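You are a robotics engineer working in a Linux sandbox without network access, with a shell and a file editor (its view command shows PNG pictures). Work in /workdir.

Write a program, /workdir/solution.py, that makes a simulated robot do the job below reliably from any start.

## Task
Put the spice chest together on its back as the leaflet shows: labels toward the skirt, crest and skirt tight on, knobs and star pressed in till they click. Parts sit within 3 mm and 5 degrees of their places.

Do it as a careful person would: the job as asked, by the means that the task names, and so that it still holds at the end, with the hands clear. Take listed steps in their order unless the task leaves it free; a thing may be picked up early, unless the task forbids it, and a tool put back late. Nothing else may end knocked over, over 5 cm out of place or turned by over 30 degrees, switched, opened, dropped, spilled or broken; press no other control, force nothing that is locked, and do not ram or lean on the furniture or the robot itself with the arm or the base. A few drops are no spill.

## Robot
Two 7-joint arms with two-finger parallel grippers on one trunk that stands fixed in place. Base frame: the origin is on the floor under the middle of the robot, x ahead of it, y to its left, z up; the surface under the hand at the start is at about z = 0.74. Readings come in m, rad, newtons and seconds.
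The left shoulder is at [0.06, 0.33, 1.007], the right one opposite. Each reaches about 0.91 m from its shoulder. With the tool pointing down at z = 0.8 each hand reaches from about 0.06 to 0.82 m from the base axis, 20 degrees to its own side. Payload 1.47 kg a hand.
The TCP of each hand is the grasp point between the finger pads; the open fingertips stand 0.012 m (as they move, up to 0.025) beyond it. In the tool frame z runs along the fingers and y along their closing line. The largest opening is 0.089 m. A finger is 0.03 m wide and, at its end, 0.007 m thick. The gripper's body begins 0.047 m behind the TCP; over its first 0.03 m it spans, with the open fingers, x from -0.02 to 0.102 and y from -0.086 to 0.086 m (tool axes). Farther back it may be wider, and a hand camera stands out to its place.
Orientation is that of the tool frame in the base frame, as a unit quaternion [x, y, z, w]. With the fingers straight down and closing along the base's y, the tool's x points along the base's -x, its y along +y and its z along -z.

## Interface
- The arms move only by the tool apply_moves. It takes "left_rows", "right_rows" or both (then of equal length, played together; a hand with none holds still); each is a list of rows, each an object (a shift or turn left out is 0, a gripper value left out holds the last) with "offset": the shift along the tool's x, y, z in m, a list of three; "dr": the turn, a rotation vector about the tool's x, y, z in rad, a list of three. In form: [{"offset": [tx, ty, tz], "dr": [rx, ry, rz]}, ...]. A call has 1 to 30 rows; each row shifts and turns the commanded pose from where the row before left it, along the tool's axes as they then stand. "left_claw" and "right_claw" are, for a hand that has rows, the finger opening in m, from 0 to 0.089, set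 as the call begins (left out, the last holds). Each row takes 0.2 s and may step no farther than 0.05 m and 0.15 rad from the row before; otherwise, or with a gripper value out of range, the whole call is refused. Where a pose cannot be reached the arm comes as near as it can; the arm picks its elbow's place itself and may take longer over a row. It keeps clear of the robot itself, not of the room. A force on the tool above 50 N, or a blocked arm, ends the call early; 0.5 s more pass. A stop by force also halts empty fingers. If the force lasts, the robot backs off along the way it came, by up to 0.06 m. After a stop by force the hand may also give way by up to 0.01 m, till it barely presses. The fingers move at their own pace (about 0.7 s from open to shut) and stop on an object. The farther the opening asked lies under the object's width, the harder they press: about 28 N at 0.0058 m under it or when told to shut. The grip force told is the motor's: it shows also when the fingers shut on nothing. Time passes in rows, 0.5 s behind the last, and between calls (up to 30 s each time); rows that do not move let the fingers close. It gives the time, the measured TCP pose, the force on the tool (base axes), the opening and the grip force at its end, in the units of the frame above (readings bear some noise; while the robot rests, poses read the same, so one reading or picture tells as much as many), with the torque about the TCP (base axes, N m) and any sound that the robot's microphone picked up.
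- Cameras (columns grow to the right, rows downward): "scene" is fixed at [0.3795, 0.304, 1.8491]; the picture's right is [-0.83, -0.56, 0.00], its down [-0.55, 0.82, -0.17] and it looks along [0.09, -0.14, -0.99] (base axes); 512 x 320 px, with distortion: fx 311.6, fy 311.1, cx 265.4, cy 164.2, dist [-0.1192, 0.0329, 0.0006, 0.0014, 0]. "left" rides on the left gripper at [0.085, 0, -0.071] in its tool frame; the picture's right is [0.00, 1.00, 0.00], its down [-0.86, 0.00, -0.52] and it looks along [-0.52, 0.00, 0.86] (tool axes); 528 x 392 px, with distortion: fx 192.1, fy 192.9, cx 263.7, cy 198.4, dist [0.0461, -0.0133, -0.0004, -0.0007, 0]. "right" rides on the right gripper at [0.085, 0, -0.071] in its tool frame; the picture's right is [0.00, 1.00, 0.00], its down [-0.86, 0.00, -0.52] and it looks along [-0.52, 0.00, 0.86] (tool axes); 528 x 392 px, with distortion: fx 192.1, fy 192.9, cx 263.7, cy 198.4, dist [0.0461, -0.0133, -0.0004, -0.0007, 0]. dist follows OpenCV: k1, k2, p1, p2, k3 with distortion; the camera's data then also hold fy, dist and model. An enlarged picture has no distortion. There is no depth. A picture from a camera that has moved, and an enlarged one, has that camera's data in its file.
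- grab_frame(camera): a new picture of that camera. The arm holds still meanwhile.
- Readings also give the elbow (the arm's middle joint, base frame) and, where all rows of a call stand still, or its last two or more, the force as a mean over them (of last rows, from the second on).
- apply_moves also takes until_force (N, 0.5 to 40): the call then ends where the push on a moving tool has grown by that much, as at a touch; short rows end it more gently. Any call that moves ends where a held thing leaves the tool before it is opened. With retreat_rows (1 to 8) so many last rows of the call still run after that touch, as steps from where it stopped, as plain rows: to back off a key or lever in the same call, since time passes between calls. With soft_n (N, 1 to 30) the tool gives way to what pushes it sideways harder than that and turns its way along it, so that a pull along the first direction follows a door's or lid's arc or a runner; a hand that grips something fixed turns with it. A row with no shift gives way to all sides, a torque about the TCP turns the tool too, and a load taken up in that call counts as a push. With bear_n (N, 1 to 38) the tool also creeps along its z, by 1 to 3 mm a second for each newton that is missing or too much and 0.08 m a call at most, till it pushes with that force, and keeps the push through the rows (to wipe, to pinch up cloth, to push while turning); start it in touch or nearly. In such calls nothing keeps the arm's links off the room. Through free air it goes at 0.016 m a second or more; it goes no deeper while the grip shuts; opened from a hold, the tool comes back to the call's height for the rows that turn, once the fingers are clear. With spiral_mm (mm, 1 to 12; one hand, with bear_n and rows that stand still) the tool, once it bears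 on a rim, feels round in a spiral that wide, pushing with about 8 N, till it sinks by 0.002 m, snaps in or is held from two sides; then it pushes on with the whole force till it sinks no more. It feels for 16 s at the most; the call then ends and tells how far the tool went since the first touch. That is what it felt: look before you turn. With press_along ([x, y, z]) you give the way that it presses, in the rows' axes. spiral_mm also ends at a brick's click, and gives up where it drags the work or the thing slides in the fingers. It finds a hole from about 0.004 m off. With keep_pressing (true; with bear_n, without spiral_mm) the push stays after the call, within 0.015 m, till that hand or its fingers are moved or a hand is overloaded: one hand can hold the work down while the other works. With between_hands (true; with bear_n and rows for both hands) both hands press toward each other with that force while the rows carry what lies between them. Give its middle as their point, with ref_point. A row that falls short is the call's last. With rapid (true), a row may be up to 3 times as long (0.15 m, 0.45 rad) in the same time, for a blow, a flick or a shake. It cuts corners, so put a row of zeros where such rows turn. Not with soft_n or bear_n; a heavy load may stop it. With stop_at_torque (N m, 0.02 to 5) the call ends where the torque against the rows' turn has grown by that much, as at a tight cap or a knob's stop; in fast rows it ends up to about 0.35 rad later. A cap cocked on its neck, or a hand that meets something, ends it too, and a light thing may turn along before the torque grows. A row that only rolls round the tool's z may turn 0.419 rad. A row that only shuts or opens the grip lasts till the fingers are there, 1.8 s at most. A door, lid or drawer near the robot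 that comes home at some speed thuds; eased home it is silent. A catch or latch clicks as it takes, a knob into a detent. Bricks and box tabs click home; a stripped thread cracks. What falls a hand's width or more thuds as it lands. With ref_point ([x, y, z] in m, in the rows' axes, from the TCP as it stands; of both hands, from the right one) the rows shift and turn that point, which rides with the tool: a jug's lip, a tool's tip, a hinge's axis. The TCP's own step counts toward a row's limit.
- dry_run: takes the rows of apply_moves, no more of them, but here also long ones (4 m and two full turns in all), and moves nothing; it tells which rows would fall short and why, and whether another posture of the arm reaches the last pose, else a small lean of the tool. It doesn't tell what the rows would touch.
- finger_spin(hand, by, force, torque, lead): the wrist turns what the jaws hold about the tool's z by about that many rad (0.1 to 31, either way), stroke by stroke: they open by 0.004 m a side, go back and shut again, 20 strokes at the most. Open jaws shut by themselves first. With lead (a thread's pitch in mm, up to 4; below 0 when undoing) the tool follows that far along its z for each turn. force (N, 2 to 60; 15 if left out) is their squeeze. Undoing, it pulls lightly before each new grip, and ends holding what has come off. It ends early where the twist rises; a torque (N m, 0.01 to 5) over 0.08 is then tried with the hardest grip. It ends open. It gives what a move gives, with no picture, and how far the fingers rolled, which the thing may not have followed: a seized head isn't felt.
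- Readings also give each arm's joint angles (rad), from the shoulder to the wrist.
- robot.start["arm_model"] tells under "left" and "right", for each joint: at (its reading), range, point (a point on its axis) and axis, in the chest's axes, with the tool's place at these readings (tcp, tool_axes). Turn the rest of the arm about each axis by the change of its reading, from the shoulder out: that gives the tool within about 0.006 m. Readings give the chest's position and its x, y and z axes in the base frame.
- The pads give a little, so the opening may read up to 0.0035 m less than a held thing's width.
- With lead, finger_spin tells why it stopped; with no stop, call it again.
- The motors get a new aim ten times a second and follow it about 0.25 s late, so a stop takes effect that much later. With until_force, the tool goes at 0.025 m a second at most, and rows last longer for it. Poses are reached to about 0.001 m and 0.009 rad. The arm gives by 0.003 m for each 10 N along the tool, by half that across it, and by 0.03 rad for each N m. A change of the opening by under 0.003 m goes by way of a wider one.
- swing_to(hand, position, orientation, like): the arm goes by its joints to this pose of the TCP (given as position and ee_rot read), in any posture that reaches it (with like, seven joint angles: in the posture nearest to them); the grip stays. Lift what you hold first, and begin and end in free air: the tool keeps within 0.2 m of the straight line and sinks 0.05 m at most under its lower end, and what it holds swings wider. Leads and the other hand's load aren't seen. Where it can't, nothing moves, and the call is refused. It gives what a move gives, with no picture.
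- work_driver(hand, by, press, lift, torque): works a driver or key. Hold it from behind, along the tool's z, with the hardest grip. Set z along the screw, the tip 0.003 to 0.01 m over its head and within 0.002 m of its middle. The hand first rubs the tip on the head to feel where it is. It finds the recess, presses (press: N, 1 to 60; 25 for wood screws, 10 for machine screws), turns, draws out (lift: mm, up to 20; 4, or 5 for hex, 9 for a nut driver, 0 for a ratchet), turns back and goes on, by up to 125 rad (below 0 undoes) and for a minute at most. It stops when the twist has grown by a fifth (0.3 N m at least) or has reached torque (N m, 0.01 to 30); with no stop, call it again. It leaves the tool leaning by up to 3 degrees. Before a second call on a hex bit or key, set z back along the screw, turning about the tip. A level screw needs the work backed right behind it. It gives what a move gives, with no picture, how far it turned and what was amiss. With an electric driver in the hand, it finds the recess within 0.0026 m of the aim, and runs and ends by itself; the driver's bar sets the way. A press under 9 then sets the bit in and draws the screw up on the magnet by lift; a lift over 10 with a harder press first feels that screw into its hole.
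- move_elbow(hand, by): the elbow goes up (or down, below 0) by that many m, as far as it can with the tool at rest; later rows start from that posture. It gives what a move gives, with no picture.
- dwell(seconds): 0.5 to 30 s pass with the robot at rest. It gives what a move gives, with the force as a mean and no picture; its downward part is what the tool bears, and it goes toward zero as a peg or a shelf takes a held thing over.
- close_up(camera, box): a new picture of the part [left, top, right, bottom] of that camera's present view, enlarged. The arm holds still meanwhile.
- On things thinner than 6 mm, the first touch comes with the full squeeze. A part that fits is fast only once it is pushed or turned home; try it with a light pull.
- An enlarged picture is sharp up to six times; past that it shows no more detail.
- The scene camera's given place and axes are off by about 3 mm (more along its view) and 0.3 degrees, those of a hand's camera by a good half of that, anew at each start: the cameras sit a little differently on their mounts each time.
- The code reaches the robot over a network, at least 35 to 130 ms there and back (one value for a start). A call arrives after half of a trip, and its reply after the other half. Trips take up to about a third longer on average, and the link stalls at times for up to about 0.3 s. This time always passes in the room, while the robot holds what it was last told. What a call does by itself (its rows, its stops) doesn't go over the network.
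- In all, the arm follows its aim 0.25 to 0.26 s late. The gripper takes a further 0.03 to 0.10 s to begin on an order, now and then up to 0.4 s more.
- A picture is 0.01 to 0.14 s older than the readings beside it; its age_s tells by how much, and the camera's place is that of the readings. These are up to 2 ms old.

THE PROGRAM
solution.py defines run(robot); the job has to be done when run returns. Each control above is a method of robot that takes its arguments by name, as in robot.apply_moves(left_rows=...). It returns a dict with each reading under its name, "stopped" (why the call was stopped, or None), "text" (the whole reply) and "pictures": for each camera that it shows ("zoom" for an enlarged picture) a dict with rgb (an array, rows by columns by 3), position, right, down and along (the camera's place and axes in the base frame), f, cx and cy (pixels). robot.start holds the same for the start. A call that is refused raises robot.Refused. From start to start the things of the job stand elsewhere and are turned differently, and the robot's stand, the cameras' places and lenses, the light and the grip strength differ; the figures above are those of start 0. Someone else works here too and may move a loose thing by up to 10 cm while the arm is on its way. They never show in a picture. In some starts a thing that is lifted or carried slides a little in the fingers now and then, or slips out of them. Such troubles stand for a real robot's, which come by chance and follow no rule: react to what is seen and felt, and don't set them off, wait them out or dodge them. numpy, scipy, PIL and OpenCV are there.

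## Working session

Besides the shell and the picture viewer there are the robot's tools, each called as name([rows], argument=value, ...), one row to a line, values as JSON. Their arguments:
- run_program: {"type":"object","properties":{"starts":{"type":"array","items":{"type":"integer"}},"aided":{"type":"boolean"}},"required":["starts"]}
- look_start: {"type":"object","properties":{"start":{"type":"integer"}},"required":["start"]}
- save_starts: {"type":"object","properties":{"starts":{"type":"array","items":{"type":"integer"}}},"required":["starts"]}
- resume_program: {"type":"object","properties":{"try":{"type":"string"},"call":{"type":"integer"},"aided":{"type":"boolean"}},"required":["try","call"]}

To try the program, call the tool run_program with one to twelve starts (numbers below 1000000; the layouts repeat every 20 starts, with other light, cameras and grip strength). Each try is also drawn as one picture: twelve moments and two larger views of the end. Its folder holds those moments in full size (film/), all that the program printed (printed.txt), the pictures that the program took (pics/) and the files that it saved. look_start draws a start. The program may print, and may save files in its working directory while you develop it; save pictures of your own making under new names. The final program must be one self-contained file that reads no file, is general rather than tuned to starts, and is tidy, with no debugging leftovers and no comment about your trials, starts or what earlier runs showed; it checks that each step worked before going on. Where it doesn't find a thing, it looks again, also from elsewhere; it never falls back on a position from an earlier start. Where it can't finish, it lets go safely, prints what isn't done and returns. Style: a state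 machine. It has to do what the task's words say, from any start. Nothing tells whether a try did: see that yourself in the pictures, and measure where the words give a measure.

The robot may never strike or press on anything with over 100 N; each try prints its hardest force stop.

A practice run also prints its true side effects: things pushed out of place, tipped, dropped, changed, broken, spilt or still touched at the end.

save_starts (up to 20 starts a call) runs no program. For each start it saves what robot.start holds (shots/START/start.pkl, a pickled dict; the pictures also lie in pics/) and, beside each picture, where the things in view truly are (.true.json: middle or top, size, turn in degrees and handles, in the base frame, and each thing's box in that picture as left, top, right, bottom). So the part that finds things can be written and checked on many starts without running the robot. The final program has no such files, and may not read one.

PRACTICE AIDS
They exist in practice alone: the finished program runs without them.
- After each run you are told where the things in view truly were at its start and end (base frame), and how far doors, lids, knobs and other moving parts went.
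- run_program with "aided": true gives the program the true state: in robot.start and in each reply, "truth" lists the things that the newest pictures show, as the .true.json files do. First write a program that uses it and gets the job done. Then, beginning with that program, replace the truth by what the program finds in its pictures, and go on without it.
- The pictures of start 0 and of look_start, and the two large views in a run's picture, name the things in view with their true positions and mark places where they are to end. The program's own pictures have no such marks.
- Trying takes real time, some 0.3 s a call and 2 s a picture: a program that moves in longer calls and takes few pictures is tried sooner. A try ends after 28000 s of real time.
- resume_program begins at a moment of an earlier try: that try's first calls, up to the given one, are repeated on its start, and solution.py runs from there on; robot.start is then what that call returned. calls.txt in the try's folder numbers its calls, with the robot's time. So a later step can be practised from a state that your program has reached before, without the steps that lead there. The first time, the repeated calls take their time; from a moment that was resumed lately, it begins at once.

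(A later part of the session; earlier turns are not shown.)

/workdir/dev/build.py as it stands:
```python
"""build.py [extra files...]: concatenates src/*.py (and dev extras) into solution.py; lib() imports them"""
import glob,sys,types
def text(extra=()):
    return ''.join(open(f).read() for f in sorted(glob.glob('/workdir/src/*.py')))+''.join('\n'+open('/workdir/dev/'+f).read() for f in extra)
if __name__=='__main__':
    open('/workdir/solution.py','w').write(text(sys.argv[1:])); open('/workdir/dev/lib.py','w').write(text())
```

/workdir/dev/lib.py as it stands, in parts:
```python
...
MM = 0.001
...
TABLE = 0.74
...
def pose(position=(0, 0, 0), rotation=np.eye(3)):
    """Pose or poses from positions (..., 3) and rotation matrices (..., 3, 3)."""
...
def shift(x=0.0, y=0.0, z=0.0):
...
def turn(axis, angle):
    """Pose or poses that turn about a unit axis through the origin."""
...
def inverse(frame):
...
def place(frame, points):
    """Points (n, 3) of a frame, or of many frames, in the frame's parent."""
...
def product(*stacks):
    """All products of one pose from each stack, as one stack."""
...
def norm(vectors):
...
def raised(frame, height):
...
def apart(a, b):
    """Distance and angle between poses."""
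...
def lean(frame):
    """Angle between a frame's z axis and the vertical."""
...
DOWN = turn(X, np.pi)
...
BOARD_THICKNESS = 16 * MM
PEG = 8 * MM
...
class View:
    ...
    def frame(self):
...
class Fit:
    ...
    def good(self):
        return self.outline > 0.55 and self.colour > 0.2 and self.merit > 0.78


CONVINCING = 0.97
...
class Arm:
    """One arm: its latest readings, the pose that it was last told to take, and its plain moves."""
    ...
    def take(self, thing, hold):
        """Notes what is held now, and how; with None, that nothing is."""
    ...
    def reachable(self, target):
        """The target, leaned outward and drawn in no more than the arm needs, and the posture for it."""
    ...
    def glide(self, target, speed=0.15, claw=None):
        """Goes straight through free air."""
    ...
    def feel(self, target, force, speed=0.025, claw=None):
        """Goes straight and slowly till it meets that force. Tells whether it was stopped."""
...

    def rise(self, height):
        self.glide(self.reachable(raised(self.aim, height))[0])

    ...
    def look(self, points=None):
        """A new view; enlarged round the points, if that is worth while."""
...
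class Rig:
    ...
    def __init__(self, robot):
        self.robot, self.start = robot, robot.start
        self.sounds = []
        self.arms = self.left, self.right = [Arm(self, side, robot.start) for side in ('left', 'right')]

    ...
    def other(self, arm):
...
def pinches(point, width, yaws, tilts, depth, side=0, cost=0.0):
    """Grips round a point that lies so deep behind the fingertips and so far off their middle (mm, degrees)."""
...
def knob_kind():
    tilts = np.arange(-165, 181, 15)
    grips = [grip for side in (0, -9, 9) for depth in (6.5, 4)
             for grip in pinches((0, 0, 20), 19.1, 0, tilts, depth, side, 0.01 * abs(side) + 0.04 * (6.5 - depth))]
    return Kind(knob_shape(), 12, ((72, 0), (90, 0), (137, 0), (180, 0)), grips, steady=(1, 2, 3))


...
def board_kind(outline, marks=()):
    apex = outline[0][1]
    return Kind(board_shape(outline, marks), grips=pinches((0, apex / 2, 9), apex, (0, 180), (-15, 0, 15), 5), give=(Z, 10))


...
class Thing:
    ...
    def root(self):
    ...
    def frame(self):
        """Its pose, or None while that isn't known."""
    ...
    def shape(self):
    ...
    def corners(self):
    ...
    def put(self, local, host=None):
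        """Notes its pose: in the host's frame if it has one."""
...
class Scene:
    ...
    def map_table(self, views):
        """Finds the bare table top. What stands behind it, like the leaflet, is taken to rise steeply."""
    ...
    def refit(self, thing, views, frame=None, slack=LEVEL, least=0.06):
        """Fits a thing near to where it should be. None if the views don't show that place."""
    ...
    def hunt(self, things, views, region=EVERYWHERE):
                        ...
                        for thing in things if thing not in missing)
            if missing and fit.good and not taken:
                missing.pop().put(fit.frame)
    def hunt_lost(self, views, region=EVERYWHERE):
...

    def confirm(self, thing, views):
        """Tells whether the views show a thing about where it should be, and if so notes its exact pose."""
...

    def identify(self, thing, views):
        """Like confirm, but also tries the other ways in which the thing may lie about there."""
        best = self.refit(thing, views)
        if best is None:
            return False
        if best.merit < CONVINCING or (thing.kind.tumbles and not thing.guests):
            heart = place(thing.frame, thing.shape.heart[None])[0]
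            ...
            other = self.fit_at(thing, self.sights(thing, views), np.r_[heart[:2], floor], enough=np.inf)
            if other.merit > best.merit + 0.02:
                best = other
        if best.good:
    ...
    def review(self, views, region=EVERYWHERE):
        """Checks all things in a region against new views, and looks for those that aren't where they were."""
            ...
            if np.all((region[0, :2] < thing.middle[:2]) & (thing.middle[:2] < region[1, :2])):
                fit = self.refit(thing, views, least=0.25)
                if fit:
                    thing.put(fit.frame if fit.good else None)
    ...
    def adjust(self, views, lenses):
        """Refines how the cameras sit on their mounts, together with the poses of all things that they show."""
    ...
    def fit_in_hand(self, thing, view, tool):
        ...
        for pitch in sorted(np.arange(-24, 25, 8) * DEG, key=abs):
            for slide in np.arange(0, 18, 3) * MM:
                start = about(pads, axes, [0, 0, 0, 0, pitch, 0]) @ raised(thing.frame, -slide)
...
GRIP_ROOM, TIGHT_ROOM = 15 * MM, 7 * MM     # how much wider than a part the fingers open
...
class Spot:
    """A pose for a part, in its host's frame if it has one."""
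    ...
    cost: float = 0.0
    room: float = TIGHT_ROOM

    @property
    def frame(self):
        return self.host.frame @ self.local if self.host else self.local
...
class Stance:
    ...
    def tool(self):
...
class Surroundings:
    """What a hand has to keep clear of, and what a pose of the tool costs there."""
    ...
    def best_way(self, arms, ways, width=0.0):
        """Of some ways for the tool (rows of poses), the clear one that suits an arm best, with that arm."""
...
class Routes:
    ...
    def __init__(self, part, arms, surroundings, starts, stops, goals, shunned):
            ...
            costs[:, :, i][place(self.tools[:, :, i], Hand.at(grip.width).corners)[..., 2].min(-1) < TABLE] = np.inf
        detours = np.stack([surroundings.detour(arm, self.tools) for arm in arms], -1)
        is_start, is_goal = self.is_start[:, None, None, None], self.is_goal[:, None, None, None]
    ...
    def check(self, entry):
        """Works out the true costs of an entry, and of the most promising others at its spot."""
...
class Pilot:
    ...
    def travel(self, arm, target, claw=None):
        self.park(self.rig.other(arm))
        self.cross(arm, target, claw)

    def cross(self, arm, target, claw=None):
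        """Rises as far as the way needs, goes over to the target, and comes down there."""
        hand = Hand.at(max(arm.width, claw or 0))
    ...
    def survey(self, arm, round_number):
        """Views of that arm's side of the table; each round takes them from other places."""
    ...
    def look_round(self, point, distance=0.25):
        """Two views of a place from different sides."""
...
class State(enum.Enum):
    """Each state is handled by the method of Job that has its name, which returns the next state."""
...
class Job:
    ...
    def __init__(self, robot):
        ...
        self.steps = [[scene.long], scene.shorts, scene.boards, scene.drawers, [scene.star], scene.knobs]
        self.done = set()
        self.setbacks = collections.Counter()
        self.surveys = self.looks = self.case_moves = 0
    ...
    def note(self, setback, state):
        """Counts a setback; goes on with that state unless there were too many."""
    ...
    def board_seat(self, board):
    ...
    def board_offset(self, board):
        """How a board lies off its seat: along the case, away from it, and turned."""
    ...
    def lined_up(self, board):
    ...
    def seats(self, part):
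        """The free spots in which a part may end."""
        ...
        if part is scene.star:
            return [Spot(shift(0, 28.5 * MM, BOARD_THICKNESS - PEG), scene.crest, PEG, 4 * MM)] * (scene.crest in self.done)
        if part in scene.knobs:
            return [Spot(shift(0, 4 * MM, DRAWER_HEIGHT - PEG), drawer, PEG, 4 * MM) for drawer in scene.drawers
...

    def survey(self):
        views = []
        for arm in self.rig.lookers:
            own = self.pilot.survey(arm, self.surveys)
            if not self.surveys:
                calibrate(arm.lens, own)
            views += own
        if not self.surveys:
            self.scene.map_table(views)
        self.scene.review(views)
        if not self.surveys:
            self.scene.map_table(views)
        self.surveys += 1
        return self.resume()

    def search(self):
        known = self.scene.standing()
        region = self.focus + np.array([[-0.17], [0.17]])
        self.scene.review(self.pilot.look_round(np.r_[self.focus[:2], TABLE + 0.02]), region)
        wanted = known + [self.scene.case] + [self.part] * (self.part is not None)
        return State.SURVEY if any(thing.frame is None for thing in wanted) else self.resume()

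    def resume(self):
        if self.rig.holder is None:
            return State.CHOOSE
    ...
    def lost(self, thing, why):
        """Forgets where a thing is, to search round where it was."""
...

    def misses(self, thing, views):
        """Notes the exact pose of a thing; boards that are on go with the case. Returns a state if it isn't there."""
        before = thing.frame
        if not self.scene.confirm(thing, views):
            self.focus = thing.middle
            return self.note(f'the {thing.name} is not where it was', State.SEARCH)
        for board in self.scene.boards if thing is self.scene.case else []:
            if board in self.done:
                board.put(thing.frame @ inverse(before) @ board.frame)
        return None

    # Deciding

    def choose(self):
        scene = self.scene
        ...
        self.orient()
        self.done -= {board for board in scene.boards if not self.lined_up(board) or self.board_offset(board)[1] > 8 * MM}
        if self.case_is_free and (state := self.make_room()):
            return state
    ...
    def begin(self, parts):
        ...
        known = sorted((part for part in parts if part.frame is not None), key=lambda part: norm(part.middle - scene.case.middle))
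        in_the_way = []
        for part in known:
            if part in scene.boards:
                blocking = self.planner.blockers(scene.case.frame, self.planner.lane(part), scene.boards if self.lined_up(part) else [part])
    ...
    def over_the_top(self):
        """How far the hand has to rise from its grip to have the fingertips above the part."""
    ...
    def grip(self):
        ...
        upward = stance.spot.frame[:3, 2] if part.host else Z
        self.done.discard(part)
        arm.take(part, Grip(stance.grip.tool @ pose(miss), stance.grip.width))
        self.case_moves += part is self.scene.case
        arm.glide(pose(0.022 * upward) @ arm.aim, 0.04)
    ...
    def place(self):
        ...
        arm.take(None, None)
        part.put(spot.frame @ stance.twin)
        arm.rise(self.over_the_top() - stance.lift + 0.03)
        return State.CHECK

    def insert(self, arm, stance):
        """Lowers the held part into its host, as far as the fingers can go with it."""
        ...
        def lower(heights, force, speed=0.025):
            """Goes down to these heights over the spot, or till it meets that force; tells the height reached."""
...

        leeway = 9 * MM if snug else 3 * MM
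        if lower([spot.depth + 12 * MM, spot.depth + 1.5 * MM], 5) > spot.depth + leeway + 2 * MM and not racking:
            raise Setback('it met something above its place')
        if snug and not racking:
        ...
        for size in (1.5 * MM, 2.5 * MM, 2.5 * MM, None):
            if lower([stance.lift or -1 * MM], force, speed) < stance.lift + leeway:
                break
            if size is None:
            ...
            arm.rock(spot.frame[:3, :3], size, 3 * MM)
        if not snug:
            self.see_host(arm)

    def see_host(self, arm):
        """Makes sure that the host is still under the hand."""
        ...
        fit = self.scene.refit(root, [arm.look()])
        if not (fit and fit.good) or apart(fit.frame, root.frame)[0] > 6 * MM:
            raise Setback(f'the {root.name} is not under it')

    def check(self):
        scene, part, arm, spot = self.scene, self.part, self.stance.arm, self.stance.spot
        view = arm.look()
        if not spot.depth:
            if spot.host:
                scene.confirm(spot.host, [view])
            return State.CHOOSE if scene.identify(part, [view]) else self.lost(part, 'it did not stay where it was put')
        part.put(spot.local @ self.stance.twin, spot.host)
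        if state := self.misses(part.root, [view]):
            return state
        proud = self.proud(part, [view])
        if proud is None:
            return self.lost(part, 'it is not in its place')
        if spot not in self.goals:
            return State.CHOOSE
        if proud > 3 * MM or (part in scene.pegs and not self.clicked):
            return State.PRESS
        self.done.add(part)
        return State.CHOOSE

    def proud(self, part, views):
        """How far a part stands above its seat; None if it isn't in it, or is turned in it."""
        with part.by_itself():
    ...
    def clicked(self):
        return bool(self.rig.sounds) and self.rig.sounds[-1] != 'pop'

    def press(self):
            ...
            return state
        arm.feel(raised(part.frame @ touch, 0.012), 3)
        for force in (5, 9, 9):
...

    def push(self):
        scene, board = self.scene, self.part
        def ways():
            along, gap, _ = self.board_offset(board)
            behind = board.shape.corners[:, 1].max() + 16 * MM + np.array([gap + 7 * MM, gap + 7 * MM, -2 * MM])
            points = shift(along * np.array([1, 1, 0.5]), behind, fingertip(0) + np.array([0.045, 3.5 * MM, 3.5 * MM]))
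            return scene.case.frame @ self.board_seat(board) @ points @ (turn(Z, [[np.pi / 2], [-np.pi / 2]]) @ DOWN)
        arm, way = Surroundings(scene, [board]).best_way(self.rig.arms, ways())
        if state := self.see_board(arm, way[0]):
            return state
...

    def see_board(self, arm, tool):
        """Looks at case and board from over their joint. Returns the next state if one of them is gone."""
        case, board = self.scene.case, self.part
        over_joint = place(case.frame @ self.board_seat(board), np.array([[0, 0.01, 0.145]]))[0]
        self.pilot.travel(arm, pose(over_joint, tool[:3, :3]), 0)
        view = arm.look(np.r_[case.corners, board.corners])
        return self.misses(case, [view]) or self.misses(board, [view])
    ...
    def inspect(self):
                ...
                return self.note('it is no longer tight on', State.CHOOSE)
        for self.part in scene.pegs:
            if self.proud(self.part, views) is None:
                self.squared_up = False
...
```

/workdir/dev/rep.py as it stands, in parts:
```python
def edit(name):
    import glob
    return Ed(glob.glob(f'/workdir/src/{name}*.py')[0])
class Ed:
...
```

```bash
cd /workdir/dev; cat > /tmp/e.py <<'EOF'
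import sys; sys.path.insert(0,'/workdir/dev')
from rep import edit
with edit('40') as r:
    r('''        return self.outline > 0.55 and self.colour > 0.2 and self.merit > 0.78
''','''        return self.outline > 0.5 and self.colour > -0.15 and self.merit > 0.73

    @property
    def sure(self):
        """Good enough for a thing that wasn't expected there."""
        return self.outline > 0.55 and self.colour > 0.2 and self.merit > 0.78
''')
with edit('60') as r:
    r('if missing and fit.good and not taken','if missing and fit.sure and not taken')
    r.between('''    def confirm(self''','''    def identify(''','''    def track(self, thing, views, least=0.06):
        """The best fit of a thing within a centimetre of where it should be. None if the views don't show that place."""
        best = self.refit(thing, views, least=least)
        if best is None:
            return None
        for step in 7 * MM * np.array([X, Y, -X, -Y]):
            fit = self.refit(thing, views, thing.frame @ pose(step))
            if fit and fit.merit > best.merit + 0.02:
                best = fit
        return self.refit(thing, views, best.frame) or best

    def confirm(self, thing, views):
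        """Tells whether the views show a thing about where it should be, and if so notes its exact pose."""
        fit = self.track(thing, views)
        if fit and fit.good:
            thing.put(fit.frame)
        return bool(fit and fit.good)

''')
    r('''        best = self.refit(thing, views)
        if best is None:
            return False
''','''        best = self.track(thing, views)
        if best is None:
            return False
''')
    r('''            if other.merit > best.merit + 0.02:
''','''            if other.sure and other.merit > best.merit + 0.02:
''')
    r('''                fit = self.refit(thing, views, least=0.25)
''','''                fit = self.track(thing, views, 0.25)
''')
    r('np.arange(0, 18, 3) * MM','np.arange(0, 24, 3) * MM')
with edit('55') as r:
    r('''    grips = [grip for side in (0, -9, 9) for depth in (6.5, 4)
             for grip in pinches((0, 0, 20), 19.1, 0, tilts, depth, side, 0.01 * abs(side) + 0.04 * (6.5 - depth))]
''','''    grips = pinches((0, 0, 20), 19.1, 0, 0, 8.5)
    for side, depth in itertools.product((0, -9, 9), (6.5, 4)):
        grips += pinches((0, 0, 20), 19.1, 0, tilts, depth, side, 0.01 * abs(side) + 0.04 * (8.5 - depth))
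''')
    r('''grips=pinches((0, apex / 2, 9), apex, (0, 180), (-15, 0, 15), 5), give=(Z, 10))''','''grips=grips, give=(Z, 10))''')
    r('''    apex = outline[0][1]
''','''    apex = outline[0][1]
    grips = pinches((0, apex / 2, 8), apex, (0, 180), 0, 5.5) + pinches((0, apex / 2, 10), apex, (0, 180), (-15, 15), 3.5, cost=0.2)
''')
with edit('65') as r:
    r('''    room: float = TIGHT_ROOM

''','''    room: float = TIGHT_ROOM
    open_side: tuple = (0, 0, 0)    # the side from which the hand's camera sees the host best

''')
    r('''        detours = np.stack(''','''        open_sides = np.array([spot.frame[:3, :3] @ spot.open_side for spot in self.spots])[:, None, None]
        costs += 0.4 * np.maximum(-np.sum(open_sides * self.tools[..., :3, 0], -1, keepdims=True), 0)
        detours = np.stack(''')
with edit('50') as r:
    r('''    def rise(self, height):
        self.glide(self.reachable(raised(self.aim, height))[0])''','''    def rise(self, height, claw=None):
        self.glide(self.reachable(raised(self.aim, height))[0], claw=claw)''')
with edit('80') as r:
    r('''        self.done = set()
''','''        self.done, self.pressed = set(), set()
''')
    r('''            return [Spot(shift(0, 28.5 * MM, BOARD_THICKNESS - PEG), scene.crest, PEG, 4 * MM)] * (scene.crest in self.done)
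''','''            seat = Spot(shift(0, 28.5 * MM, BOARD_THICKNESS - PEG), scene.crest, PEG, 4 * MM, open_side=Y)
            return [seat] if scene.crest in self.done else []
''')
    r('''        if not self.surveys:
            self.scene.map_table(views)
        self.scene.review(views)
        if not self.surveys:
            self.scene.map_table(views)
        self.surveys += 1
        return self.resume()
''','''        if not self.surveys:
            scene.map_table(views)
            scene.hunt_lost(views)
            scene.adjust(views, [arm.lens for arm in self.rig.arms])
            scene.map_table(views)
        scene.review(views)
        self.surveys += 1
        self.adopt(views)
        return self.resume()
''')
    r('''    def survey(self):
        views = []
''','''    def survey(self):
        scene, views = self.scene, []
''')
    r('''        region = self.focus + np.array([[-0.17], [0.17]])
        self.scene.review(self.pilot.look_round(np.r_[self.focus[:2], TABLE + 0.02]), region)
''','''        views = self.pilot.look_round(np.r_[self.focus[:2], TABLE + 0.02])
        self.scene.review(views, self.focus + np.array([[-0.17], [0.17]]))
        self.adopt(views)
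''')
    r('''    def resume(self):
''','''    def adopt(self, views):
        """The part that was last handled may be in its place after all."""
        part = self.part
        if part is None or part is self.scene.case or part.host or part.held:
            return
        found = part.frame
        for spot in self.seats(part):
            if spot.depth and spot.host.frame is not None:
                part.put(spot.local, spot.host)
                near = found is not None and lean(found) < 0.2 and norm(found[:2, 3] - part.frame[:2, 3]) < 7 * MM
                if near or self.proud(part, views) is not None:
                    return
        part.put(found)

    def resume(self):
''')
    r.between('''    def misses(self''','''    # Deciding''','''    def misses(self, thing, views):
        """Notes the exact pose of a thing, and with the case that of its boards. Returns a state if it isn't there."""
        scene, before = self.scene, thing.frame
        if not scene.confirm(thing, views):
            self.focus = thing.middle
            return self.note(f'the {thing.name} is not where it was', State.SEARCH)
        for board in self.done.intersection(scene.boards) if thing is scene.case else ():
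            board.put(thing.frame @ inverse(before) @ board.frame)
            fit = scene.refit(board, views, least=0.5)
            if fit and fit.merit > CONVINCING:
                board.put(fit.frame)
        return None

''')
    r('''        self.done -= {board for board in scene.boards if not self.lined_up(board) or self.board_offset(board)[1] > 8 * MM}
''','''        self.done -= {board for board in scene.boards if not self.lined_up(board) or self.board_offset(board)[1] > 2.5 * MM}
        if 'pop' in self.rig.sounds:
            self.done -= set(scene.pegs)
        self.rig.sounds.clear()
''')
    r('''        in_the_way = []
        for part in known:
''','''        for self.part in known:
            if self.part.host not in (None, *scene.fixtures):
                return State.PRESS
        in_the_way = []
        for part in known:
''')
    r('''        self.done.discard(part)
        arm.take(''','''        self.done.discard(part)
        self.pressed.discard(part)
        arm.take(''')
    r('''        part.put(spot.frame @ stance.twin)
        arm.rise(self.over_the_top() - stance.lift + 0.03)
        return State.CHECK
''','''        part.put(*((spot.local @ stance.twin, spot.host) if spot.depth else (spot.frame @ stance.twin,)))
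        arm.rise(self.over_the_top() - stance.lift + 0.03)
        return State.CHECK
''')
    r('''        leeway = 9 * MM if snug else 3 * MM
        if lower([spot.depth + 12 * MM, spot.depth + 1.5 * MM], 5) > spot.depth + leeway + 2 * MM and not racking:
''','''        leeway = 9 * MM if snug else 4.5 * MM
        met = lower([spot.depth + 12 * MM, spot.depth + 1.5 * MM], 5) > spot.depth + leeway + 2 * MM
        if met and not (racking or self.clicked):
''')
    r('''            if lower([stance.lift or -1 * MM], force, speed) < stance.lift + leeway:
''','''            if self.clicked or lower([stance.lift or -1 * MM], force, speed) < stance.lift + leeway or self.clicked:
''')
    r('''        if not snug:
            self.see_host(arm)
''','''        if not (snug or self.clicked):
            self.see_host(arm)
''')
    r('''        if not (fit and fit.good) or apart(fit.frame, root.frame)[0] > 6 * MM:
''','''        if fit and fit.merit < 0.6 and not self.clicked:
''')
    r.between('''    def check(self):''','''    def proud(''','''    def check(self):
        scene, part, views = self.scene, self.part, [self.rig.active.look()]
        if part.host is None:
            if part in scene.boards:
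                scene.confirm(scene.case, views)
            return State.CHOOSE if scene.identify(part, views) else self.lost(part, 'it did not stay where it was put')
        if state := self.misses(part.root, views):
            return state
        if not self.clicked:
            proud = self.proud(part, views)
            if proud is None:
                proud = self.proud(part, self.pilot.look_round(part.middle, 0.18))
            if proud is None:
                return self.lost(part, 'it is not in its place')
            if part.host in scene.fixtures:
                return State.CHOOSE
            if part not in self.pressed and (proud > 3 * MM or part in scene.pegs):
                return State.PRESS
        self.done.add(part)
        return State.CHOOSE

''')
    r('''        return bool(self.rig.sounds) and self.rig.sounds[-1] != 'pop'
''','''        """Whether the part in hand is a peg that has been heard to take."""
        return self.part in self.scene.pegs and bool(self.rig.sounds) and self.rig.sounds[-1] != 'pop'
''')
    r.between('''        arm.feel(raised(part.frame @ touch, 0.012), 3)''','''    def push(self):''','''        home = part.frame @ touch
        arm.feel(raised(home, 0.012), 3)
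        for force in (5, 10):
            arm.feel(raised(home, -0.012), force, 0.012)
            if self.clicked:
                break
        height = arm.tool[2, 3] - home[2, 3]
        arm.rise(0.035 - height)
        arm.grip(Arm.WIDEST / 2)
        if abs(height) > 3 * MM and not self.clicked:
            return self.note('it did not go home', State.CHECK)
        self.pressed.add(part)
        return State.CHECK

''')
    r('''            behind = board.shape.corners[:, 1].max() + 16 * MM + np.array([gap + 7 * MM, gap + 7 * MM, -2 * MM])
''','''            behind = board.kind.grips[0].width + np.array([gap + 24 * MM, gap + 24 * MM, 10.5 * MM])
''')
    r('''        over_joint = place(case.frame @ self.board_seat(board), np.array([[0, 0.01, 0.145]]))[0]
        self.pilot.travel(arm, pose(over_joint, tool[:3, :3]), 0)
''','''        joint = case.frame @ self.board_seat(board)
        tools = joint @ shift(0, 0.01, 0.145) @ turn(Z, np.radians([0, -45, -90, -135, 180])) @ DOWN
        self.pilot.travel(arm, Surroundings(self.scene).best_way([arm], tools[:, None])[1][0], 0)
''')
    r('''    def see_board(self, arm, tool):''','''    def see_board(self, arm):''')
    r.s=r.s.replace('self.see_board(arm, way[0])','self.see_board(arm)')
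    r('''        for self.part in scene.pegs:
            if self.proud''','''        for self.part in scene.drawers + scene.pegs:
            if self.proud''')
with edit('50') as r:
    r('''        self.sounds = []
''','''        self.sounds, self.active = [], None
''')
with edit('70') as r:
    r('''        self.cross(arm, target, claw)

''','''        self.cross(arm, target, claw)
        self.rig.active = arm

''')
EOF
python /tmp/e.py; cd ..; python dev/build.py; cd dev; python - <<'EOF'
from lib import *
print((turn(Z,-np.pi/2)@DOWN)[:3,0].round(2),(turn(Z,np.pi/2)@DOWN)[:3,0].round(2), DOWN[:3,0])
EOF
```

```text
[ 0. -1.  0.] [0. 1. 0.] [1. 0. 0.]
```

```bash
cd /workdir; wc -l src/*
```

```text
    27 src/00_head.py
    91 src/10_geometry.py
    70 src/20_kinematics.py
   264 src/30_shapes.py
   325 src/40_vision.py
    64 src/45_calibration.py
   178 src/50_arm.py
   138 src/55_parts.py
   282 src/60_scene.py
   308 src/65_planner.py
    79 src/70_pilot.py
   551 src/80_job.py
  2377 total
```

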